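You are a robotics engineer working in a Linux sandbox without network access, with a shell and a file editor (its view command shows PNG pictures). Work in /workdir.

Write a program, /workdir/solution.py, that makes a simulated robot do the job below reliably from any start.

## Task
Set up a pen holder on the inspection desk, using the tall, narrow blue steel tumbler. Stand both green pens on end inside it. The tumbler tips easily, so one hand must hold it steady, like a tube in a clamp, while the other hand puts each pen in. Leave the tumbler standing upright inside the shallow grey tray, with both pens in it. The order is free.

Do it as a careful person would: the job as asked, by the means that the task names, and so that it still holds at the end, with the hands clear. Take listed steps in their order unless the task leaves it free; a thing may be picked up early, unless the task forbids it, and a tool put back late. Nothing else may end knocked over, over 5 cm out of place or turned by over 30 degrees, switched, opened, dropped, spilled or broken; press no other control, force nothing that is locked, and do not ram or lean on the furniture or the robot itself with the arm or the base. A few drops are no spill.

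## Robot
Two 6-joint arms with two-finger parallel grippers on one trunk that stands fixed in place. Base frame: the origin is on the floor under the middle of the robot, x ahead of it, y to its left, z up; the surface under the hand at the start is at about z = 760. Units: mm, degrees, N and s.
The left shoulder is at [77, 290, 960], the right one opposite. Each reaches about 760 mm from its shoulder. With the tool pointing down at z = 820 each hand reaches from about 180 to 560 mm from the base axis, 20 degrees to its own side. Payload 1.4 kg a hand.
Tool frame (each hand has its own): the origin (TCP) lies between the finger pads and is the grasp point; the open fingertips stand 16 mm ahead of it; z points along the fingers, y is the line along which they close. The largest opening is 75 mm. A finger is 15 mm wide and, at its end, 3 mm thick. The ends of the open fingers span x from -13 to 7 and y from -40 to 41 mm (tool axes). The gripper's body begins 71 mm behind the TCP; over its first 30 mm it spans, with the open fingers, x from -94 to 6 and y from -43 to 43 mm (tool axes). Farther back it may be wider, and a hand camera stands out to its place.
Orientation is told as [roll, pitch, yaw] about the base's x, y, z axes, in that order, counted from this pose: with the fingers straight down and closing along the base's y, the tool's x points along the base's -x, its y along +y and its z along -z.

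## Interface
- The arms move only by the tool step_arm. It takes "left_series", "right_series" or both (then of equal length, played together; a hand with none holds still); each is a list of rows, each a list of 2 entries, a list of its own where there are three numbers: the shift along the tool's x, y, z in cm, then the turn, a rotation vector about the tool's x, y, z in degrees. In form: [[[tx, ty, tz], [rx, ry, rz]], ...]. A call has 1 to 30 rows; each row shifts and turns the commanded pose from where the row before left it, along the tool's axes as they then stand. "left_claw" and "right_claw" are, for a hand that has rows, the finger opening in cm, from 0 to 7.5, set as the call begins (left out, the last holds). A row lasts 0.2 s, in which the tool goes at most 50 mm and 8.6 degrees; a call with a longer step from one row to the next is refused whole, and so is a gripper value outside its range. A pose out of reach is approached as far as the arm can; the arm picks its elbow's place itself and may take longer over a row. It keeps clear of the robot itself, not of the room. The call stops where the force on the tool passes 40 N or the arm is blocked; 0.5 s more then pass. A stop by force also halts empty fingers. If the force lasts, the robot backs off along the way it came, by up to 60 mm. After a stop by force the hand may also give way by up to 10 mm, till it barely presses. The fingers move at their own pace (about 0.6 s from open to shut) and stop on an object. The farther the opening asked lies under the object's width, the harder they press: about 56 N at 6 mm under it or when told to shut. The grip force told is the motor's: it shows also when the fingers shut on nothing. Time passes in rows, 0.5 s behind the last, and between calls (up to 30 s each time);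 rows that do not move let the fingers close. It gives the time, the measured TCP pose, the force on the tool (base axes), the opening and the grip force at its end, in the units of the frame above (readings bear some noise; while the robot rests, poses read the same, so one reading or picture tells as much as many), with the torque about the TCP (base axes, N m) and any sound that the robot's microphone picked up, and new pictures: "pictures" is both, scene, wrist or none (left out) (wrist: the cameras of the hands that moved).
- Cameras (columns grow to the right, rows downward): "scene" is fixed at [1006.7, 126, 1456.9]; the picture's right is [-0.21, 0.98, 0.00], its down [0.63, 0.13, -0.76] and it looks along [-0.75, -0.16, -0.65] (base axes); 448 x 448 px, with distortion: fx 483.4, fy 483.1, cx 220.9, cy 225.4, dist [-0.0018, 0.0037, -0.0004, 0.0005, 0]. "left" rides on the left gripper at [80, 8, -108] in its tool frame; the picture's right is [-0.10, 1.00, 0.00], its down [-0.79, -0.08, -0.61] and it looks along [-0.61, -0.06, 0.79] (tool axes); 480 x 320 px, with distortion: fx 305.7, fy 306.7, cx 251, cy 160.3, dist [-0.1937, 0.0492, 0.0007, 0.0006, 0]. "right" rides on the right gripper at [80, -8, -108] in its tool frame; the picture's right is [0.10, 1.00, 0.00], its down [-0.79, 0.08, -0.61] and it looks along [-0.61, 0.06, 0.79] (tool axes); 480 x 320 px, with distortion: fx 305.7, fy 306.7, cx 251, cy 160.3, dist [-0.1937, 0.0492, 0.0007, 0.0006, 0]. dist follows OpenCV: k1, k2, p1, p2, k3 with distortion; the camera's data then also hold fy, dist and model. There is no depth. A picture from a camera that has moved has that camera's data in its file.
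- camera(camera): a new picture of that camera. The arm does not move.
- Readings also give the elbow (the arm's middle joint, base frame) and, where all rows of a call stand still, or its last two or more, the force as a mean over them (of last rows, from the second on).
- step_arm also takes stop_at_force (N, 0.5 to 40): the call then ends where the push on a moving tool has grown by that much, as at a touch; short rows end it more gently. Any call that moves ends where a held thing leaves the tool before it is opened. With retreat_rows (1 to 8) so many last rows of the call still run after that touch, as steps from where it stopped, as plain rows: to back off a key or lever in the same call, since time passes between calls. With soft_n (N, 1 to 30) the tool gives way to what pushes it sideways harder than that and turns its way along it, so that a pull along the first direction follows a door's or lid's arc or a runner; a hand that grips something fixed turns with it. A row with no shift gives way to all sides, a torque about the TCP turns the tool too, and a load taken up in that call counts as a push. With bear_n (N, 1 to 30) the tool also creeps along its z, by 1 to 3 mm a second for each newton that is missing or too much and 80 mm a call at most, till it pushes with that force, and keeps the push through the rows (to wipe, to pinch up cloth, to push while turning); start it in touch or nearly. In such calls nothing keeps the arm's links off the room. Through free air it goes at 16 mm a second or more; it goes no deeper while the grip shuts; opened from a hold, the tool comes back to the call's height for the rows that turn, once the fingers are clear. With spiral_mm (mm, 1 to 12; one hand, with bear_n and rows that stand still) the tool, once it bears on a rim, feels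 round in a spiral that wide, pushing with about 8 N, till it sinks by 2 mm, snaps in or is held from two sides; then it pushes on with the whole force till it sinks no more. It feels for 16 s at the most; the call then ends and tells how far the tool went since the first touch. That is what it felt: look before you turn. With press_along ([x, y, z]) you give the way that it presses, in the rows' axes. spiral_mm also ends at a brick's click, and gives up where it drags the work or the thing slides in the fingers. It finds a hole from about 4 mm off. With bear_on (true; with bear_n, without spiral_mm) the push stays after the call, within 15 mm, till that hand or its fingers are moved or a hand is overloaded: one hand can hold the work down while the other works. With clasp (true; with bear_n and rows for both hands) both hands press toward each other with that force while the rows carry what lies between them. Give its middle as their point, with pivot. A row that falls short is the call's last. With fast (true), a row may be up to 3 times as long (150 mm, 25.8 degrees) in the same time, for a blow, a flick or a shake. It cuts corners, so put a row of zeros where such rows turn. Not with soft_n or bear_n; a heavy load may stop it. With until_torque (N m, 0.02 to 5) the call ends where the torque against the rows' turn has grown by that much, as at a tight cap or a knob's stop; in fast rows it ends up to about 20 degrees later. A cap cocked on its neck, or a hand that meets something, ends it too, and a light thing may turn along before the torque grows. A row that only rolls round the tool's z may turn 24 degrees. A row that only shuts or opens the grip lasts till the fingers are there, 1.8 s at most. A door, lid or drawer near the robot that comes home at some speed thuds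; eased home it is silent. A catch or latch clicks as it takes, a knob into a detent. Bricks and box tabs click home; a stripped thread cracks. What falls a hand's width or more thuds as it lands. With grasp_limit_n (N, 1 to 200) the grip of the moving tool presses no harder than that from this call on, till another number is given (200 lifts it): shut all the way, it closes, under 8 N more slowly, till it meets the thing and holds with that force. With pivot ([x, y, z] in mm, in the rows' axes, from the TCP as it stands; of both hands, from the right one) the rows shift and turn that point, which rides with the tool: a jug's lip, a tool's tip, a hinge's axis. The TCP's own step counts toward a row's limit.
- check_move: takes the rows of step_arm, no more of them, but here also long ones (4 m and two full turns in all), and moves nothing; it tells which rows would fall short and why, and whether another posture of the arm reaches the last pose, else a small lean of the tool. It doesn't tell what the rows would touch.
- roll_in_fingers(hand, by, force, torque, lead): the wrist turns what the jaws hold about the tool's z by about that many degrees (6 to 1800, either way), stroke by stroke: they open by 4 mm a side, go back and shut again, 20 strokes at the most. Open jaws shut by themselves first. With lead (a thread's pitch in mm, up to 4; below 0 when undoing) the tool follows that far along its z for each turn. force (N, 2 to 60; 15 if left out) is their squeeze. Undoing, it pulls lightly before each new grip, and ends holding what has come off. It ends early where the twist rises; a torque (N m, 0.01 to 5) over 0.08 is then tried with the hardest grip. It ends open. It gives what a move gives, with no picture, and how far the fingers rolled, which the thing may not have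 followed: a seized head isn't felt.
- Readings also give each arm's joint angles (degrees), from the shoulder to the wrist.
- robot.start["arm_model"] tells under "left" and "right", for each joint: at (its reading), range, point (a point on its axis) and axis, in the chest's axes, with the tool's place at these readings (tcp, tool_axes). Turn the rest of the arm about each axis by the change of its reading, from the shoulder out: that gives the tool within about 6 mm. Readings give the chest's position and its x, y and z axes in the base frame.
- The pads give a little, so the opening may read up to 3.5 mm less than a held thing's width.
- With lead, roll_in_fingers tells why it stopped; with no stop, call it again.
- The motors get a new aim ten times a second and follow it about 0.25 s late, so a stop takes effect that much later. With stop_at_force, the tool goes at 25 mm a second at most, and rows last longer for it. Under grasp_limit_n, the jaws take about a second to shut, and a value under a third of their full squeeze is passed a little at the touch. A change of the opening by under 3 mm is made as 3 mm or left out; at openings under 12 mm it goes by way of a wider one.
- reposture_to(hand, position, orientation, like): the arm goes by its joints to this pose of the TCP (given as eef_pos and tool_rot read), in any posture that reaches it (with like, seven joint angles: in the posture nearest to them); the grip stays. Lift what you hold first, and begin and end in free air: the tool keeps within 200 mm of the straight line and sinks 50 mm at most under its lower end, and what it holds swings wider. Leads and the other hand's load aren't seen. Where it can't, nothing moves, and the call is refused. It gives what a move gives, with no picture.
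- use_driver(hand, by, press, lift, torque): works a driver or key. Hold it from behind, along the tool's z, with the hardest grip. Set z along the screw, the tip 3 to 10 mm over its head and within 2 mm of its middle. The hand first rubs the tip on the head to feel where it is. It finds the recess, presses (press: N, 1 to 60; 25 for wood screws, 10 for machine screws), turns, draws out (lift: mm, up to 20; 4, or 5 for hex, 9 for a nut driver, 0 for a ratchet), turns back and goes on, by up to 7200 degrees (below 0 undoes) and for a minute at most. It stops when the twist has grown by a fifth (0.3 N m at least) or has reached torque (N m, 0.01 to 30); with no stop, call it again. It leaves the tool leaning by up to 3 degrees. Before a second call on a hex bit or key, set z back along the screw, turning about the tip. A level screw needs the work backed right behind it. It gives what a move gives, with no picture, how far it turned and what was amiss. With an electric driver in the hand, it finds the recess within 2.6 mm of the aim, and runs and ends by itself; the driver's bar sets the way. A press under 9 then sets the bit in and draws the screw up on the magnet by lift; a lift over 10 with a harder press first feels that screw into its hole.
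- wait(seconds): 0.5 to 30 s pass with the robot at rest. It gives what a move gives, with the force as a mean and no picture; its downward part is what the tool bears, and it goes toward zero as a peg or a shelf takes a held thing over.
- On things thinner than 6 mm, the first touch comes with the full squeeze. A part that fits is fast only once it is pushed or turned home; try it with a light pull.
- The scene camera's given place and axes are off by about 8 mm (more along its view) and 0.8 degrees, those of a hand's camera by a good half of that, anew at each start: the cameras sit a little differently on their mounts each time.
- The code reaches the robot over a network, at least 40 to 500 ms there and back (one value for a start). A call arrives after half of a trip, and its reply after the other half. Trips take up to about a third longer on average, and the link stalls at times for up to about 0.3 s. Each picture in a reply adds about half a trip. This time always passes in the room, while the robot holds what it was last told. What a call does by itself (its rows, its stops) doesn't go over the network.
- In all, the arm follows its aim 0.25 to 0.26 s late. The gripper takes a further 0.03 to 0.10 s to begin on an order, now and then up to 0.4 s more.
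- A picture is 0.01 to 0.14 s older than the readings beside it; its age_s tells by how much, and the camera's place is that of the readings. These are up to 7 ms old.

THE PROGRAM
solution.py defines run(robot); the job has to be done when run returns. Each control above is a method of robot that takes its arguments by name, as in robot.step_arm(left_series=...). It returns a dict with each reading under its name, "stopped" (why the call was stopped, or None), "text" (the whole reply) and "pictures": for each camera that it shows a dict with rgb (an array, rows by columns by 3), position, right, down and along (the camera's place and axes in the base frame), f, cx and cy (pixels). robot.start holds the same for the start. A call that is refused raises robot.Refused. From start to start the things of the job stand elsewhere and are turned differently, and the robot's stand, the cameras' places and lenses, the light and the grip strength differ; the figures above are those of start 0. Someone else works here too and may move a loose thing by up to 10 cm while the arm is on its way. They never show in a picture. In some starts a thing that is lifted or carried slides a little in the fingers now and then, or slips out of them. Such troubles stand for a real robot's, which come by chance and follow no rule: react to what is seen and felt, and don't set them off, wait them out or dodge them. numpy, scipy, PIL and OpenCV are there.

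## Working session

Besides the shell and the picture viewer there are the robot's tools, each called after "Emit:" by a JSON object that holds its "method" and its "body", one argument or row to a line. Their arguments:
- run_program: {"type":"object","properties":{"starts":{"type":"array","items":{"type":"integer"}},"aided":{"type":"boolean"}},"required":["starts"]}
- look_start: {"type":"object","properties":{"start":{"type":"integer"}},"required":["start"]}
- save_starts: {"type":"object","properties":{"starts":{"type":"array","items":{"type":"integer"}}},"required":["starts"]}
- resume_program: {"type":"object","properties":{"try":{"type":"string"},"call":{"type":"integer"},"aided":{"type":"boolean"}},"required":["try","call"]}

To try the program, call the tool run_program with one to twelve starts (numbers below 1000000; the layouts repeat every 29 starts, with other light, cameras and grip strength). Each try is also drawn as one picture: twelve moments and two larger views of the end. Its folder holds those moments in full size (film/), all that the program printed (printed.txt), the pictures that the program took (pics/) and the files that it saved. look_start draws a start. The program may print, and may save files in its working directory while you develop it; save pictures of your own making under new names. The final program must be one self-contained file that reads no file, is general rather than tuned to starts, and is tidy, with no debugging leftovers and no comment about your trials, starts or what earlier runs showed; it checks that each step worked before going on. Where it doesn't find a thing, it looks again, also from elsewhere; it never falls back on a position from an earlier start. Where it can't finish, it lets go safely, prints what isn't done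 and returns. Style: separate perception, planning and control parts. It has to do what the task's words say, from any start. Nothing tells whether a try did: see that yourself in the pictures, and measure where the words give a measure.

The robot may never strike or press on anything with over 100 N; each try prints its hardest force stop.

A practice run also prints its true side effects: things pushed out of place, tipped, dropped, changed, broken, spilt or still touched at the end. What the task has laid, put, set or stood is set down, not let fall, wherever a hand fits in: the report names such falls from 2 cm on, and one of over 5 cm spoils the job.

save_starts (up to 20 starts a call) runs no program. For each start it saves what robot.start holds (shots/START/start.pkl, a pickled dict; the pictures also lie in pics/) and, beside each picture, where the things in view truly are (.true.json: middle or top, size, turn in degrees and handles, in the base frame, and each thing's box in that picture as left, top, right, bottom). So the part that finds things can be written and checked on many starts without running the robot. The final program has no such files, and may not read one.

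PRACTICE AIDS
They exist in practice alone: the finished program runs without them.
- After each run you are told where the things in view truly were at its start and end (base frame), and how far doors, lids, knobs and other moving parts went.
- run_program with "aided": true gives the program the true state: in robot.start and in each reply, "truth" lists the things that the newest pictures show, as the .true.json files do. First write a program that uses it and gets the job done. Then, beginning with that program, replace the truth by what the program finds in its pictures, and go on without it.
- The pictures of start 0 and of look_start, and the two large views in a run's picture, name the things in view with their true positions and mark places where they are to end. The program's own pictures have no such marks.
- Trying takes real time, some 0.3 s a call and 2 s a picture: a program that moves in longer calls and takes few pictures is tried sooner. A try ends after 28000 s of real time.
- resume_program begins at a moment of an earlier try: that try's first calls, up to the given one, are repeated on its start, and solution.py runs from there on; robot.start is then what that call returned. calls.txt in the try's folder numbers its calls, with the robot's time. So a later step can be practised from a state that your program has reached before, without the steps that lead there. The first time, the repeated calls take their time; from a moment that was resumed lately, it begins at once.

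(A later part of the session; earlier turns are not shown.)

```bash
cd /workdir; cat src/a_*.py src/c_*.py | head -c 29000
```

```text
"""Stand both green pens in the blue tumbler and leave the tumbler upright in the grey tray.

Units are mm, degrees and N. A pose is a 4 x 4 matrix, in the base frame unless said otherwise.
"""
from collections import namedtuple
from contextlib import suppress
from copy import copy

import cv2
import numpy as np
from numpy.linalg import inv, norm
from scipy.linalg import block_diag
from scipy.spatial.transform import Rotation

HANDS = ("left", "right")
PENS = ("pen 1", "pen 2")
DESK = 760.0
X, Y, Z = range(3)


# ======================================================================================
# Geometry
# ======================================================================================

def shift(x=0.0, y=0.0, z=0.0):
    offset = np.stack(np.broadcast_arrays(x, y, z), -1)
    pose = np.tile(np.eye(4), offset.shape[:-1] + (1, 1))
    pose[..., :3, 3] = offset
    return pose


def turn(axis, degrees):
    angle = np.radians(degrees)
    pose = np.tile(np.eye(4), np.shape(angle) + (1, 1))
    i, j = (axis + 1) % 3, (axis + 2) % 3
    pose[..., i, i] = pose[..., j, j] = np.cos(angle)
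    pose[..., j, i] = np.sin(angle)
    pose[..., i, j] = -np.sin(angle)
    return pose


def position(pose):
    return pose[..., :3, 3]


def heading(pose, axis=X):
    return np.degrees(np.arctan2(pose[..., Y, axis], pose[..., X, axis]))


def lean(pose):
    """Angle between the pose's z axis and the vertical."""
    return np.degrees(np.arccos(np.clip(pose[..., Z, Z], -1, 1)))


def nudge(pose, change):
    """Shift a pose by change[:3] and turn it about its own origin by the rotation vector change[3:]."""
    change = np.asarray(change, float)
    moved = pose.copy()
    moved[:3, :3] = cv2.Rodrigues(np.radians(change[3:]))[0] @ pose[:3, :3]
    moved[:3, 3] += change[:3]
    return moved


def difference(pose, origin):
    """The change that nudges origin to pose."""
    rotation = pose[..., :3, :3] @ np.swapaxes(origin[..., :3, :3], -1, -2)
    return np.concatenate([position(pose) - position(origin),
                           np.degrees(Rotation.from_matrix(rotation).as_rotvec())], -1)


def transform(pose, points):
    return np.asarray(points, float) @ np.swapaxes(pose[..., :3, :3], -1, -2) + pose[..., None, :3, 3]


def unit(vectors):
    return vectors / (norm(vectors, axis=-1, keepdims=True) + 1e-12)


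def grid(*ranges):
    """All combinations of the given values, one flat array for each range."""
    return [axis.ravel() for axis in np.meshgrid(*ranges, indexing="ij")]


FINGERS_AHEAD = turn(Y, 90)


def facing(azimuth, dip):
    """Tool orientation with the fingers towards azimuth, dip below the horizon, and the camera underneath."""
    return turn(Z, azimuth) @ turn(Y, dip) @ FINGERS_AHEAD


class Arm:
    """Kinematics of one arm; all methods take single values or stacks of them."""

    LIMITS = np.array([[-148, 173], [-88, 118], [2, 175], [-88, 88], [2, 178], [-118, 118]], float)
    OFFSET, UPPER, FORE, FORE_RISE, WRIST = 20.0, 264.0, 245.0, 60.0, 74.0
    TCP = shift(44, 0, 166.3)

    def __init__(self, hand, chest):
        self.side = 1 if hand == "right" else -1
        self.base = np.asarray(chest, float) + [60, -300 * self.side, 0]

    def links(self, joints):
        """Poses of the shoulder, the elbow, the forearm's end, the wrist and the tool."""
        q = np.moveaxis(np.asarray(joints, float), -1, 0)
        shoulder = shift(*self.base) @ turn(Z, self.side * q[0]) @ shift(self.OFFSET) @ turn(Y, q[1])
        elbow = shoulder @ shift(z=self.UPPER) @ turn(Y, q[2] - 90)
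        forearm = elbow @ shift(self.FORE, 0, self.FORE_RISE) @ turn(Y, q[3])
        wrist = forearm @ shift(self.WRIST)
        tool = wrist @ turn(Z, self.side * (90 - q[4])) @ turn(X, self.side * q[5]) @ FINGERS_AHEAD @ self.TCP
        return shoulder, elbow, forearm, wrist, tool

    def tool(self, joints):
        return self.links(joints)[-1]

    def joints(self, tool):
        """Joint angles that reach the tool pose; NaN where it is too far away."""
        wrist = tool @ inv(FINGERS_AHEAD @ self.TCP)
        x, y, z = np.moveaxis(position(wrist) - self.base, -1, 0)
        swing = np.degrees(np.arctan2(y, x))
        local = turn(Z, -swing) @ wrist
        pitch = np.arctan2(-local[..., Z, X], local[..., X, X])
        yaw = np.degrees(np.arcsin(np.clip(local[..., Y, X], -1, 1)))
        roll = np.degrees(np.arctan2(-local[..., Y, Z], local[..., Y, Y]))
        out = np.hypot(x, y) - self.OFFSET - self.WRIST * np.cos(pitch)
        up = z + self.WRIST * np.sin(pitch)
        a, b = self.UPPER, np.hypot(self.FORE, self.FORE_RISE)
        cosine = (out ** 2 + up ** 2 - a * a - b * b) / (2 * a * b)
        bend = np.arccos(np.where(abs(cosine) < 1, cosine, np.nan))
        lift = np.degrees(np.arctan2(out, up) - np.arctan2(b * np.sin(bend), a + b * np.cos(bend)))
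        elbow = np.degrees(bend + np.arctan2(self.FORE_RISE, self.FORE))
        return np.stack([self.side * swing, lift, elbow, np.degrees(pitch) - lift - elbow + 90,
                         90 - self.side * yaw, self.side * roll], -1)

    def slack(self, joints):
        """Degrees left to the nearest joint limit or to the stretched elbow; negative where out of reach."""
        room = np.minimum(joints - self.LIMITS[:, 0], self.LIMITS[:, 1] - joints).min(-1)
        return np.nan_to_num(np.minimum(room, (joints[..., 2] - 26) / 2), nan=-99)

    def jacobian(self, joints):
        return difference(self.tool(joints + 0.01 * np.eye(6)), self.tool(joints)).T / 0.01

    def spheres(self, joints, opening):
        """Centres and radii of spheres that cover the arm and its hand."""
        _, elbow, forearm, wrist, tool = self.links(joints)
        hand = hand_spheres(opening)
        parts = [(tool, hand),
                 (wrist, np.array([[0, 0, 0, 42], [0, 0, 55, 42]])),
                 (forearm, np.array([[0, 0, 0, 52]])),
                 (elbow, np.array([[0, 0, 0, 55], [55, 0, 55, 50], [120, 0, 60, 40], [185, 0, 60, 40],
                                   [-20, 0, -70, 40]]))]
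        return (np.concatenate([transform(pose, balls[:, :3]) for pose, balls in parts], -2),
                np.concatenate([balls[:, 3] for _, balls in parts]))


# Sections through a wedge-shaped finger: tool z, thickness, tool x of the sloping edge.
FINGER = np.array([[16, 2.8, -3], [5, 4.7, -15.8], [-5, 6.3, -24.5], [-15, 9, -32.5], [-30, 15.5, -44.9],
                   [-42, 20.4, -60], [-53, 24, -79], [-62, 25, -94]])
FINGER_EDGE = 6.5
HAND_CAMERA = np.array([80, 0, -108.0])
FINGERTIP_SPHERES = 16


def hand_spheres(opening):
    """Rows of x, y, z and radius in the tool frame; the first FINGERTIP_SPHERES mark the fingers' ends."""
    fingers = [[x, side * (opening / 2 + thickness), z, 0]
               for z, thickness, slope in FINGER for x in (FINGER_EDGE, slope) for side in (-1, 1)]
    body = [[x, y, -84, 15] for x in (-79, -44, -9) for y in (-48, -16, 16, 48)]
    rest = [[*HAND_CAMERA, 22], [45, 0, -115, 14], [10, 0, -122, 14], [-44, 0, -125, 40]]
    return np.array(fingers + body + rest, float)


# ======================================================================================
# Planning
# ======================================================================================

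Posture = namedtuple("Posture", "joints opening")
Band = namedtuple("Band", "front back right")
Plan = namedtuple("Plan", "score joints choice")

PARKED = np.array([-15, 0, 95, 60, 90, 0.0])


def box_gap(points, low, high):
    beyond = np.maximum(low - points, points - high)
    return norm(np.maximum(beyond, 0), axis=-1) + np.minimum(beyond.max(-1), 0)


def cylinder_gap(points, radius, height):
    flat = np.stack([norm(points[..., :2], axis=-1), points[..., Z]], -1)
    return box_gap(flat, [-radius, 0], [radius, height])


def load_spheres(shape, grip):
    """Spheres in the tool frame that cover a held thing; grip is its pose in the tool frame."""
    if shape is Pen:
        centres, radius = Pen.AXIS, Pen.RADIUS
    else:
        centres, radius = np.outer(np.linspace(Tumbler.RADIUS, 145, 4), [0, 0, 1]), Tumbler.RADIUS
    return np.c_[transform(grip, centres), np.full(len(centres), radius)]


def between(start, end, shares):
    """Poses on the straight way from start to end."""
    change = difference(end, start)
    return np.array([nudge(start, share * change) for share in shares])


def widened(band, tumbler, tray, pens):
    """The band, grown to take in the desk under these things."""
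    front, back, right = band
    extents = [(pen @ shift(Pen.BALANCE), 15, Pen.AXIS - [Pen.BALANCE, 0, 0]) for pen in pens]
    extents += [(tumbler, 30, Tumbler.RADIUS * np.r_[np.eye(3), -np.eye(3)]), (tray, 60, Tray.rectangle(Tray.OUTER)[0])]
    for pose, supported, points in extents:
        if pose is not None:
            front, right = min(front, pose[X, 3] - supported), min(right, pose[Y, 3] - 130)
            back = max(back, transform(pose, points)[:, X].max())
    return Band(front, back, right)


class Room(namedtuple("Room", "arms errors postures tumbler tray pens band")):
    """A snapshot of all that an arm has to keep clear of. The band is the strip of desk known to be
    free of other things."""

    def holding(self, hand, joints, opening):
        return self._replace(postures={**self.postures, hand: Posture(joints, opening)})

    def without(self, name):
        return self._replace(pens={other: pen for other, pen in self.pens.items() if other != name},
                             tumbler=None if name == "tumbler" else self.tumbler)

    def desk_gap(self, points):
        """How far points on the desk lie from the things on it."""
        gaps = [np.full(points.shape[:-1], 1e3)]
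        for pose, low, high in [(self.tray, -Tray.OUTER, Tray.OUTER)] + [
                (pen, [Pen.BUTTON, -Pen.RADIUS], [Pen.TIP, Pen.RADIUS]) for pen in self.pens.values()]:
            if pose is not None:
                gaps.append(box_gap(transform(inv(pose), points)[..., :2], low, high))
        if self.tumbler is not None:
            gaps.append(norm((points - position(self.tumbler))[..., :2], axis=-1) - Tumbler.RADIUS)
        return np.min(gaps, 0)

    def slack(self, hand, joints):
        arm = self.arms[hand]
        return np.minimum(arm.slack(joints - self.errors[hand]), arm.slack(joints) + 6)

    def clearance(self, hand, joints, opening, load=None, touching=()):
        """Smallest gap round the arm for each set of joint angles. The fingers and the load may touch
        the obstacles named in touching."""
        joints = np.nan_to_num(joints)
        arm = self.arms[hand]
        centres, radii = arm.spheres(joints, opening)
        in_hand = np.arange(len(radii)) < len(hand_spheres(opening))
        may_touch = np.arange(len(radii)) < 4 * len(FINGER)
        if load is not None:
            centres = np.concatenate([centres, transform(arm.tool(joints), load[:, :3])], -2)
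            radii = np.r_[radii, load[:, 3]]
            in_hand, may_touch = (np.r_[mask, np.ones(len(load), bool)] for mask in (in_hand, may_touch))
        height, beyond = centres[..., Z] - DESK, centres[..., X] - self.band.back - 15
        gaps = {"desk": height,
                "back": np.where(beyond > 0, (height - beyond) / 1.2, 1e3),
                "beam": box_gap(centres, [-150, -400, 790], [135, 400, 895]),
                "pole": norm(centres[..., :2], axis=-1) - 45,
                "shoulder": np.where(in_hand, cylinder_gap(centres - arm.base + [0, 0, 70], 60, 130), 1e3)}
        if self.tumbler is not None:
            gaps["tumbler"] = cylinder_gap(transform(inv(self.tumbler), centres), Tumbler.RADIUS, Tumbler.HEIGHT)
        if self.tray is not None:
            gaps["tray"] = box_gap(transform(inv(self.tray), centres), [*-Tray.OUTER, 0], [*Tray.OUTER, Tray.HEIGHT])
        for name, pen in self.pens.items():
            gaps[name] = box_gap(transform(inv(pen), centres), [Pen.BUTTON, -5, -5], [Pen.TIP, 5, 5])
        other = HANDS[hand == "left"]
        others, sizes = self.arms[other].spheres(*self.postures[other])
        squares = np.sum(centres ** 2, -1)[..., None] + np.sum(others ** 2, -1) - 2 * centres @ others.T
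        gaps["arm"] = (np.sqrt(np.maximum(squares, 0)) - sizes).min(-1) - 8
        return np.min([np.where(may_touch & (name in touching), 1e3, gap - radii).min(-1)
                       for name, gap in gaps.items()], 0)

    def headroom(self, hand, load=None):
        """How far the hand has to rise straight up to be well clear of everything."""
        joints, opening = self.postures[hand]
        heights = np.arange(0, 181, 20.0)
        raised = self.arms[hand].joints(shift(z=heights) @ self.arms[hand].tool(joints))
        gaps = np.where(self.slack(hand, raised) > -3, self.clearance(hand, raised, opening, load), -99)
        return heights[np.argmax(np.minimum(gaps, 45) - heights / 12)]

    def route(self, hand, goal, opening, load=None):
        """Joint angles along a short way to goal that keeps clear of everything; None if there is none."""
        start = self.postures[hand].joints
        ends = self.clearance(hand, np.array([start, goal]), opening, load)
        share = np.linspace(0, 1, 31)[:, None]
        chance = np.random.default_rng(0)
        bends = np.r_[np.zeros((1, 2, 6)), chance.normal(size=(500, 2, 6)) * np.geomspace(6, 70, 500)[:, None, None]]
        bends[:, 1] = 0.7 * bends[:, 0] + 0.6 * bends[:, 1]
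        limits = Arm.LIMITS + self.errors[hand][:, None] + [3, -3]
        best, best_excess = None, -15
        for batch in np.array_split(bends, 25):
            inner = np.clip(start + np.array([[1 / 3], [2 / 3]]) * (goal - start) + batch, *limits.T)
            paths = ((1 - share) ** 3 * start + 3 * (1 - share) ** 2 * share * inner[:, :1]
                     + 3 * (1 - share) * share ** 2 * inner[:, 1:] + share ** 3 * goal)
            tips = position(self.arms[hand].tool(paths))
            wanted = np.minimum(35, np.minimum(ends[0] - 1 + 0.15 * norm(tips - tips[:, :1], axis=-1),
                                               ends[1] - 1 + 0.15 * norm(tips - tips[:, -1:], axis=-1)))
            gaps = self.clearance(hand, paths, opening, load)
            excess = np.where((gaps > np.minimum(wanted, 8)).all(1), (gaps - wanted).min(1), -99)
            if (excess >= 0).any():
                return paths[np.argmax(excess >= 0)]
            if excess.max() > best_excess:
                best, best_excess = paths[np.argmax(excess)], excess.max()
        return best


def rank(room, hand, poses, opening, cost=0.0, load=None, touching=(), least_gap=8.0):
    """Joint angles and scores of candidates, each a stack of tool poses. The score is the room in the
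    joints and round the arm, less a cost; minus infinity where the candidate is not feasible."""
    joints = room.arms[hand].joints(poses)
    slack = room.slack(hand, joints).min(-1)
    gap, reached = np.full(len(poses), -99.0), np.flatnonzero((slack > 3) & np.isfinite(cost))
    for batch in np.array_split(reached, len(reached) // 200 + 1):
        gap[batch] = room.clearance(hand, joints[batch], opening, load, touching).min(-1)
    return joints, np.where(gap > least_gap, -60 / np.maximum(slack, 1) - 120 / np.maximum(gap, 1) - cost, -np.inf)


def best_plan(choices, joints, scores):
    """The best of ranked candidates; None if none is feasible."""
    best = np.argmax(scores)
    return Plan(scores[best], joints[best], [values[best] for values in choices]) if np.isfinite(scores[best]) else None


def best_of(plans):
    """The name and plan with the best score among named plans; both None if there is no plan."""
    feasible = [(name, plan) for name, plan in plans.items() if plan is not None]
    return max(feasible, key=lambda pair: pair[1].score, default=(None, None))


def plan_view(room, hand, target, opening, depression, azimuth=range(-120, 121, 15)):
    """A posture, above the tumbler's rim, from which the hand's camera sees a point beyond the fingers."""
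    azimuth, depression, distance = grid(azimuth, depression, (240, 290, 350, 430))
    eyes = target - distance[:, None] * (turn(Z, azimuth) @ turn(Y, depression))[:, :3, X]
    poses = shift(*eyes.T) @ facing(azimuth, depression + 27) @ shift(*-HAND_CAMERA)
    travel = np.nan_to_num(np.abs(room.arms[hand].joints(poses) - room.postures[hand].joints).max(-1))
    cost = np.where(poses[:, Z, 3] < DESK + Tumbler.HEIGHT + 35, np.inf, travel / 15 + distance / 60)
    return best_plan([azimuth], *rank(room, hand, poses[:, None], opening, cost, least_gap=25))


# ---- The right hand takes a pen by its button end, leaning so that the fingertips can follow it into
# ---- the tumbler. A pen that lies badly for this is first laid down elsewhere.

PEN_ALONG, PEN_DIP, PEN_OPENING, PEN_HOVER, PEN_LIFT = -35.0, 123.0, 36.0, 55.0, 25.0


def pen_grasp(along=PEN_ALONG, way=1, dip=PEN_DIP, roll=0.0):
    """Tool pose in the pen's frame: the TCP over x = along, the camera's side towards way * x, the
    fingertips on the desk."""
    tool = turn(X, roll) @ facing(90 + 90 * np.asarray(way), dip)
    tips = transform(tool, hand_spheres(2 * Pen.RADIUS)[:FINGERTIP_SPHERES, :3])
    aside = np.sin(np.radians(roll)) * (FINGER[0, 0] * np.sin(np.radians(dip)) - Pen.RADIUS)
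    return shift(along, -aside, -Pen.RADIUS - tips[..., Z].min(-1)) @ tool


def rank_picks(room, name, poses, cost):
    """Rank grasps, given as tool poses, with the hovering pose over each."""
    cost = np.where(poses[:, X, 3] < room.band.front + 5, np.inf, cost)
    stages = shift(z=np.array([PEN_HOVER, 0])) @ poses[:, None]
    return rank(room.without(name), "right", stages, PEN_OPENING, cost, touching=("desk",))


def plan_pick(room, name):
    """A grasp from which the pen can go straight into the tumbler."""
    dip, roll = grid([PEN_DIP, PEN_DIP - 6], [-7, 0, 7])
    grasps = pen_grasp(dip=dip, roll=roll)
    return best_plan([grasps], *rank_picks(room, name, room.pens[name] @ grasps, (PEN_DIP - dip) / 2 + abs(roll) / 3))


def rank_relay_grasps(room, name):
    along, way, dip, roll = grid(Pen.BALANCE + np.array([-40, 0, 35]), [1, -1], [52, 64, 77, 90, 105],
                                 np.arange(-24, 25, 6))
    grasps = pen_grasp(along, way, dip, roll)
    cost = abs(along - Pen.BALANCE) / 15 + abs(dip - 90) / 30 + (roll / 6) ** 2
    return (grasps, *rank_picks(room, name, room.pens[name] @ grasps, cost))


def pen_places(room):
    """Poses of a pen lying on the desk before the right arm, and a cost that is infinite where one is not free."""
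    front, back, right = room.band
    x, y, yaw = grid(np.linspace(front + 35, back - 35, 6), np.arange(right, -60, 40), np.arange(0, 360, 20))
    places = shift(x, y, DESK + Pen.REST) @ turn(Z, yaw) @ shift(-Pen.BALANCE)
    axes = transform(places, Pen.AXIS)
    free = (room.desk_gap(axes) > 35) & (axes[..., X] > front + 15) & (axes[..., X] < back)
    return places, np.where(free.all(1), 0, np.inf)


def plan_put_back(room, grip):
    """A place at which to lay down the pen as it is held."""
    places, cost = pen_places(room)
    poses = shift(z=np.array([PEN_HOVER, PEN_LIFT, 0])) @ (places @ inv(grip))[:, None]
    return best_plan([places], *rank(room, "right", poses, PEN_OPENING, cost, touching=("desk",)))


def plan_relay(room, name):
    """A grasp, and a place to lay the pen down from which it is easy to pick for the tumbler."""
    pen, others = room.pens[name], room.without(name)
    places, cost = pen_places(others)
    moves = difference(places, pen)
    cost = cost + norm(moves[:, :3], axis=1) / 60 + abs(moves[:, 5]) / 60
    _, worth = rank_picks(room, name, places @ pen_grasp(), cost)
    good = np.argsort(-worth)[:60]
    ways = np.array([between(pen, place, np.linspace(0, 1, 7)) for place in places[good]])
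    ways = np.concatenate([shift(z=PEN_LIFT) @ ways, ways[:, -1:], shift(z=PEN_HOVER) @ ways[:, -1:]], 1)
    grasps, joints, scores = rank_relay_grasps(room, name)
    plans = []
    for k in np.argsort(-scores)[:16]:
        _, totals = rank(others, "right", ways @ grasps[k], PEN_OPENING, -scores[k] - 2 * worth[good],
                         load_spheres(Pen, inv(grasps[k])), ("desk",))
        best = np.argmax(totals)
        if np.isfinite(totals[best]):
            plans.append(Plan(totals[best], joints[k], [grasps[k], places[good[best]]]))
    return max(plans, key=lambda plan: plan.score, default=None)


Insertion = namedtuple("Insertion", "beside raised over entering entered home")


def insertion(tumbler, grip, azimuth):
    """Tool poses that take a held pen, tip first, down into the tumbler. They are laid out by the
    fingertips' corner: how far it is short of the axis, how high over the rim, and the pen's tilt."""
    corner = transform(inv(grip), [[FINGER_EDGE, 0, FINGER[0, 0]]])[0, X]
    length = Pen.TIP - corner
    stages = [(100, 25, 0), (100, length + 22, 0), (0, length + 22, 0), (0, length - 25, 0), (0, 25, 5), (-6, -22, 12)]
    mouth = shift(*position(tumbler @ shift(z=Tumbler.HEIGHT))) @ turn(Z, azimuth)
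    return Insertion(*[mouth @ shift(-short, 0, height) @ turn(Y, 90 + tilt) @ turn(X, 180) @ shift(-corner) @ inv(grip)
                       for short, height, tilt in stages])


def plan_insertion(room, grip):
    azimuth = np.arange(-15, 136, 5.0)
    poses = np.stack(insertion(room.tumbler, grip, azimuth), 1)
    return best_plan([azimuth], *rank(room, "right", poses, 2 * Pen.RADIUS, load=load_spheres(Pen, grip),
                                      touching=("tumbler",)))


# ---- The left hand holds the tumbler from the side, just under its shoulder.

WIDE, CLAMPED = 75.0, 66.0
CLAMP_HEIGHT, CLAMP_DIP, CLAMP_DEPTH = 115.0, 18.0, 3.0
STANDOFFS = (120.0, 62.0, 34.0, 0.0)
LOW_LIFT, HIGH_LIFT, LEG = 18.0, Tray.HEIGHT + 18, 65.0


def standing(foot, azimuth):
    """The tumbler's pose with its x axis pointing the way the left hand's fingers do."""
    return shift(*np.moveaxis(foot, -1, 0)) @ turn(Z, azimuth)


def side_grasp(standoff=0.0):
    """Tool pose in the tumbler's frame; on the way there it is higher and steeper the farther off it is."""
    far = np.maximum(np.asarray(standoff) - STANDOFFS[1], 0)
    height = CLAMP_HEIGHT + 0.12 * standoff + 0.6 * far
    return shift(CLAMP_DEPTH - standoff, 0, height) @ facing(0, CLAMP_DIP + 0.45 * far)


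def plan_clamp(room):
    azimuth = np.arange(-115, 31, 5.0)
    poses = standing(position(room.tumbler), azimuth)[:, None] @ side_grasp(np.array(STANDOFFS))
    return best_plan([azimuth], *rank(room, "left", poses, WIDE, abs(azimuth + 85) / 8, touching=("tumbler",)))


def rank_carries(room, start, feet, azimuth, cost, last):
    """Rank places to carry the tumbler to; last is a further tool pose in its frame that must be reached."""
    share = np.linspace(0, 1, 5)
    ways = standing(position(start) + share[:, None] * (feet - position(start))[:, None] + [0, 0, HIGH_LIFT],
                    heading(start) + share * (azimuth - heading(start))[:, None])
    goals = standing(feet, azimuth)
    poses = np.concatenate([ways @ side_grasp(), goals[:, None] @ np.array([last, side_grasp()])], 1)
    cost = cost + abs(azimuth - heading(start)) / 40
    return (goals, *rank(room.without("tumbler"), "left", poses, CLAMPED, cost))


def rate_work(room):
    """How well the right hand can get at the pens and the tumbler's mouth; minus infinity if it cannot."""
    plan = plan_insertion(room, inv(pen_grasp()))
    return -np.inf if plan is None else plan.score + sum(rate_pen(room, name) for name in room.pens)


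def rate_pen(room, name):
    pick = plan_pick(room, name)
    rating = max(-np.inf if pick is None else pick.score, rank_relay_grasps(room, name)[2].max() - 8)
    if rating < -35:
        rating = max(rating, rank_relay_grasps(room.holding("left", PARKED, PEN_OPENING), name)[2].max() - 25)
    return max(rating, -90)


def plan_workplace(room, start):
    """A better place for the left hand to hold the tumbler while it is filled; None if it is best left."""
    band = room.band
    x, y, azimuth = grid(np.linspace(band.front + 40, band.back - 40, 7), np.arange(-140, 200, 30), [-105, -90, -75, -60])
    x, y = (np.r_[values, np.full(4, value)] for values, value in ((x, start[X, 3]), (y, start[Y, 3])))
    azimuth = np.r_[azimuth, azimuth[:4]]
    feet = np.stack(np.broadcast_arrays(x, y, DESK), -1)
    cost = np.where(room.without("tumbler").desk_gap(feet) > Tumbler.RADIUS + 20,
                    6 + norm(feet - position(start), axis=1) / 50, np.inf)
    goals, joints, scores = rank_carries(room, start, feet, azimuth, cost, side_grasp())
    slack = np.clip(room.slack("left", room.postures["left"].joints), 1, None)
    best, best_score = None, rate_work(room) - 60 / slack - 6
    crowding = sum(np.maximum(200 - norm(feet - position(pen), axis=1), 0) / 10 for pen in room.pens.values())
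    for k in np.argsort(crowding - scores)[:60]:
        if scores[k] - 8 - 5 * len(room.pens) > best_score:
            score = scores[k] + rate_work(room._replace(tumbler=goals[k]).holding("left", joints[k, -1], CLAMPED))
            if score > best_score:
                best, best_score = goals[k], score
    return best


def plan_fetch(room, held, relaid):
    """What to do next about the pens, as a kind of step, a pen's name and a plan: "move" the tumbler from its held
    pose, "pick" a pen for it, "relay" one, or "make way" with the left hand for a relay. The kind is None if
    nothing helps."""
    workplace = plan_workplace(room, held) if rate_work(room) < -20 * (1 + len(room.pens)) else None
    if workplace is not None:
        return "move", None, workplace
    name, pick = best_of({name: plan_pick(room, name) for name in room.pens})
    if pick is not None and (pick.score > -18 or name == relaid):
        return "pick", name, pick
    other, relay = best_of({name: plan_relay(room, name) for name in room.pens})
    if relay is not None:
        return "relay", other, relay
    if pick is not None:
        return "pick", name, pick
    name, relay = best_of({name: plan_relay(room.holding("left", PARKED, PEN_OPENING), name) for name in room.pens})
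    return relay and "make way", name, relay


def plan_delivery(room, start):
    """How far along the tray and at what azimuth the tumbler is to stand, with room for the hand to draw back."""
    along, azimuth = grid([-28, -14, 0, 14, 28], np.arange(-115, 46, 5.0))
    feet = transform(room.tray, np.stack(np.broadcast_arrays(along, 0, Tray.FLOOR), -1))
    _, joints, scores = rank_carries(room, start, feet, azimuth, abs(along) / 6, side_grasp(STANDOFFS[1]))
    return best_plan([along, azimuth], joints, scores)


def next_leg(room, pose, goal):
    """The next way point for the carried tumbler: low over the desk, higher near the tray, and straight up
    where it hangs too low. None once it hangs upright over its goal."""
    way = (position(goal) - position(pose)) * [1, 1, 0]
    shares = np.linspace(0, LEG / max(norm(way), LEG), 13)
    gaps = room._replace(pens={}).desk_gap(position(pose) + np.outer(shares, way)) - Tumbler.RADIUS
    near = gaps < np.clip(gaps[0] - 1, 0, 25)
    high = near[:13 if pose[Z, 3] > DESK + Tray.HEIGHT else 4].any()
    share = shares[-1 if high or not near.any() else np.argmax(near) - 1]
    rise = DESK + (HIGH_LIFT if high else LOW_LIFT) - pose[Z, 3]
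    if rise > 7:
        return shift(z=rise) @ pose
    if norm(way) < 6 and lean(pose) < 3 and abs(heading(goal) - heading(pose)) < 5:
        return None
    return standing(position(pose) + share * way + [0, 0, rise], heading(pose) + share * (heading(goal) - heading(pose)))


def in_mouth(tumbler, pen):
    """Whether a pen's tip is inside the tumbler."""
    tip = position(inv(tumbler) @ pen @ shift(Pen.TIP))
    return tip[Z] < Tumbler.HEIGHT and norm(tip[:2]) < Tumbler.MOUTH


def in_tray(tray, tumbler):
    return bool((abs(position(inv(tray) @ tumbler)[:2]) < Tray.INNER - Tumbler.RADIUS + 8).all())
```

```bash
cd /workdir; cat src/d_*.py
```

```text
# ======================================================================================
# Control
# ======================================================================================

class Setback(Exception):
    """A step did not work out."""


class Body:
    """Moves the arms and keeps the latest readings. Poses given and returned are true poses: the readings
    corrected by the believed joint errors."""

    def __init__(self, robot):
        self.robot = robot
        self.arms = {hand: Arm(hand, robot.start["chest position"]) for hand in HANDS}
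        self.belief = Belief(self.arms)
        self.take_in(robot.start)
        self.aims = {hand: self.read_pose(hand) for hand in HANDS}

    def take_in(self, reading):
        self.reading = reading
        for hand in HANDS:
            joints = self.arms[hand].joints(self.read_pose(hand))
            told = np.delete(reading[hand + "_joint angles"], 2)
            self.belief.read_joints[hand] = joints if np.abs(joints - told).max() < 2 else told

    def read_pose(self, hand):
        pose = shift(*self.reading[hand + "_eef_pos"])
        pose[:3, :3] = Rotation.from_euler("xyz", self.reading[hand + "_tool_rot"], degrees=True).as_matrix()
        return pose @ turn(Y, 180)

    def tool(self, hand):
        return self.belief.tool(hand)

    def opening(self, hand):
        return self.reading[hand + "_grip_width"]

    def step(self, hand, aims, opening=None, **options):
        """Play aims for the readings as rows."""
        if opening is not None:
            options[hand + "_claw"] = opening / 10
        before, aims = self.belief.read_joints[hand], np.array(aims)
        steps = difference(inv(np.r_[[self.aims[hand]], aims[:-1]]) @ aims, np.eye(4))
        options[hand + "_series"] = [[(step[:3] / 10).tolist(), step[3:].tolist()] for step in steps]
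        try:
            self.take_in(self.robot.step_arm(**options))
        except self.robot.Refused as refusal:
            raise Setback(f"a move was refused: {refusal}") from None
        cut_short = self.reading["stopped"] or any("out of reach" in key for key in self.reading)
        self.aims[hand] = self.read_pose(hand) if cut_short or "bear_n" in options else aims[-1]
        moved = np.sqrt(min(1, 0.03 + np.abs(self.belief.read_joints[hand] - before).max() / 60))
        self.belief.loosen_joints(hand, 2.5 * moved, 0.7 * moved)
        if self.reading["stopped"]:
            raise Setback(self.reading["stopped"])

    def follow(self, hand, path, pace=30.0, **options):
        """Move along true joint angles, easing in and out, at up to pace mm a row."""
        arm = self.arms[hand]
        path = np.r_[[self.belief.joints(hand)], path] - self.belief.error(hand)
        poses = arm.tool(path)
        steps = difference(poses[1:], poses[:-1])
        lengths = np.maximum(norm(steps[:, :3], axis=1) / pace, norm(steps[:, 3:], axis=1) / min(6, pace / 3))
        ends = np.r_[0, np.cumsum(lengths + 1e-6)]
        speeds = np.ones(int(ends[-1]) + 2)
        speeds[[0, -1]] = 0.5
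        marks = np.cumsum(speeds) / speeds.sum() * ends[-1]
        lead = difference(self.aims[hand], poses[0])
        aims = [nudge(pose, lead) for pose in arm.tool(np.stack([np.interp(marks, ends, q) for q in path.T], -1))]
        aims.append(aims[-1])
        for first in range(0, len(aims), 30):
            self.step(hand, aims[first:first + 30], **options)
        if norm(position(self.read_pose(hand)) - position(poses[-1])) > 35:
            raise Setback(f"the {hand} hand did not arrive")

    def slide(self, hand, target, pace=15.0, **options):
        """Move the tool straight to a pose."""
        path = self.arms[hand].joints(between(self.tool(hand), target, np.linspace(0.1, 1, 10)))
        if np.isnan(path).any():
            raise Setback(f"the {hand} hand cannot reach")
        self.follow(hand, path, pace, **options)

    def settle(self, hand, target, mm=2.0, tries=4, **options):
        """Move straight to a pose and work the soft joints closer to it; gives the distance left."""
        for attempt in range(tries + 1):
            error = difference(target, self.tool(hand))
            print("      settle", error)  #dbg
            if attempt == tries or (norm(error[:3]) < mm and norm(error[3:]) < 0.7 * mm):
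                return norm(error[:3])
            self.slide(hand, nudge(self.tool(hand), error * (1 if attempt < 2 else 0.7)), **options)

    def grip(self, hand, opening, rows=4, **options):
        self.step(hand, [self.aims[hand]] * rows, opening, **options)

    def press_down(self, hand, force, rows, **options):
        down = -self.tool(hand)[Z, :3]
        self.step(hand, [self.aims[hand]] * rows, bear_n=force, press_along=down.tolist(), **options)

    def touch_down(self, hand, height, force=3):
        """Sink until the hand or its load meets something, which is expected with the TCP at this height;
        gives how much higher it was."""
        for _ in range(4):
            before = self.tool(hand)[Z, 3]
            self.press_down(hand, force, 7)
            now = self.tool(hand)[Z, 3]
            if before - now < 4 or now < height - 14:
                break
        print("      touched", now - height)  #dbg
        return now - height


View = namedtuple("View", "picture camera")


class Eyes:
    """Takes pictures and keeps the belief up to date with what they show."""

    def __init__(self, body):
        self.body, self.belief = body, body.belief
        self.told_mounts, self.mounts, self.pointing = {}, {}, {}
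        for hand in HANDS:
            picture = Picture(body.robot.start["pictures"][hand])
            self.told_mounts[hand] = inv(body.read_pose(hand)) @ picture.pose
            self.mounts[hand], share = calibrate_mount(picture, self.told_mounts[hand], body.opening(hand))
            print("  mount", hand, difference(self.mounts[hand], self.told_mounts[hand]), share)  #dbg

    def view(self, source, data=None):
        """A picture, and a function that gives its camera's true pose for a state of the belief."""
        body, belief = self.body, self.belief
        picture = Picture(data or body.robot.camera(camera=source)["pictures"][source])
        if source == "scene":
            def camera(state=None):
                return nudge(picture.pose, belief.error("scene", state))
        else:
            picture.hide_own_hand(inv(self.mounts[source]), body.opening(source))

            def camera(state=None):
                return belief.tool(source, state) @ self.mounts[source]
        for hand in HANDS:
            if hand != source:
                centres, radii = body.arms[hand].spheres(belief.joints(hand), body.opening(hand))
                picture.hide_spheres(transform(inv(camera()), centres), radii)
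        return View(picture, camera)

    def fuse(self, view, name, match):
        """Take in a match, turned by its shape's symmetry to agree with the believed pose."""
        angle = heading(inv(view.camera() @ match.pose) @ self.belief.pose(name))
        spin = turn(Z, angle if match.shape is Tumbler else 180 * round(angle / 180))
        match = match._replace(pose=match.pose @ spin, points=transform(inv(spin), match.points))
        return self.belief.fuse(name, *view, match, 25)

    def resting_pose(self, view, match):
        """Where a matched thing is, given that it rests on the desk or in the tray."""
        seen = view.camera() @ match.pose
        height, tray = DESK + match.shape.REST, self.belief.pose("tray")
        sight = position(seen) - position(view.camera())

        def at(level):
            x, y, _ = position(seen) + sight * np.clip((level - seen[Z, 3]) / sight[Z], -0.2, 0.2)
            return shift(x, y, level) @ turn(Z, heading(seen))

        raised = at(height + Tray.FLOOR)
        return raised if match.shape is Tumbler and tray is not None and in_tray(tray, raised) else at(height)

    def adopt(self, view, name, match):
        """Begin anew on a thing that rests where a match shows it."""
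        return match.shape.is_whole(match) and self.belief.adopt(name, self.resting_pose(view, match), *view, match)

    def track(self, view, name):
        """Confirm a thing near where it is believed to be."""
        matches = best_matches(view.picture, SHAPES[name], view.camera(), [self.belief.pose(name)])
        return bool(matches) and self.fuse(view, name, matches[0])

    def track_held(self, view, name):
        """Confirm a carried thing, which may have crept or slipped in the fingers."""
        shape = SHAPES[name]
        for match in best_matches(view.picture, shape, view.camera(), self.belief.pose(name) @ shape.SLIDES)[:1]:
            for spread in (shape.CREEP, shape.SLIP):
                self.belief.loosen(name, spread)
                if self.fuse(view, name, match):
                    return True
        return False

    def find(self, view, name):
        """Look for the tumbler or the tray: first where it is believed to be, then all over the desk."""
        known, shape = self.belief.knows(name), SHAPES[name]
        if known and self.track(view, name):
            return True
        for match in best_matches(view.picture, shape, view.camera(), shape.guesses(view.picture, view.camera())):
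            if (known and self.fuse(view, name, match)) or self.adopt(view, name, match):
                return True
        if known and self.misses(view, name):
            self.belief.forget(name)
        return False

    def misses(self, view, name):
        """Whether a picture plainly shows that a thing is not where it is believed to be."""
        pose = inv(view.camera()) @ self.belief.pose(name)
        gone = SHAPES[name].is_gone(view.picture, pose)
        print("      gone?", name, gone, round(self.belief.doubt(name, view.camera), 1))  #dbg
        return gone and self.belief.doubt(name, view.camera) < SHAPES[name].RADIUS + 4

    def past(self, view, name):
        """The view without what lies behind the tumbler or a pen."""
        picture = copy(view.picture)
        picture.free_depth = picture.free_depth.copy()
        if self.belief.knows(name):
            pose = inv(view.camera()) @ self.belief.pose(name)
            points = transform(pose, SHAPES[name].outline(position(inv(pose)))[0])
            if len(points) and points[:, Z].min() > 20:
                picture.hide(points, points[:, Z].mean())
        return view._replace(picture=picture)

    def find_pens(self, view, names):
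        """Match the pens that lie on the desk in a picture to these names; gives the names that were seen."""
        picture, belief, seen, strangers = view.picture, self.belief, [], []

        def nearest_unseen(match):
            place = position(self.resting_pose(view, match))
            return min(((norm(position(belief.pose(name)) - place), name)
                        for name in names if name not in seen and belief.knows(name)), default=(np.inf, None))

        guesses = Pen.guesses(picture, view.camera()) + [belief.pose(name) for name in names if belief.knows(name)]
        for match in sorted(best_matches(picture, Pen, view.camera(), guesses), key=lambda one: nearest_unseen(one)[0]):
            distance, name = nearest_unseen(match)
            if distance < 200 and self.fuse(view, name, match):
                seen.append(name)
            else:
                strangers.append(match)
        missed = [name for name in names if name not in seen and belief.knows(name) and self.misses(view, name)]
        for match in strangers:
            distance, name = nearest_unseen(match)
            vacant = [other for other in names if other not in seen and (other in missed or not belief.knows(other))]
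            if distance > 30 and vacant and name not in vacant:
                distance, name = 0, vacant[0]
            if (distance < 130 or name in vacant) and self.adopt(view, name, match):
                seen.append(name)
                self.pointing[name] = 0
        for name in missed:
            if name not in seen:
                belief.forget(name)
        for name in seen:
            self.note_pointing(view, name)
        return seen

    def note_pointing(self, view, name):
        """Add up the evidence for which way a pen points, and turn it round if that is the likelier way."""
        evidence = self.pointing[name] + Pen.pointing(view.picture, inv(view.camera()) @ self.belief.pose(name))
        print("      pointing", name, round(self.pointing[name], 2), round(evidence, 2))  #dbg
        if evidence < 0:
            self.belief.anchors[name] = self.belief.anchors[name] @ turn(Z, 180)
        self.pointing[name] = min(abs(evidence), 0.5)
```

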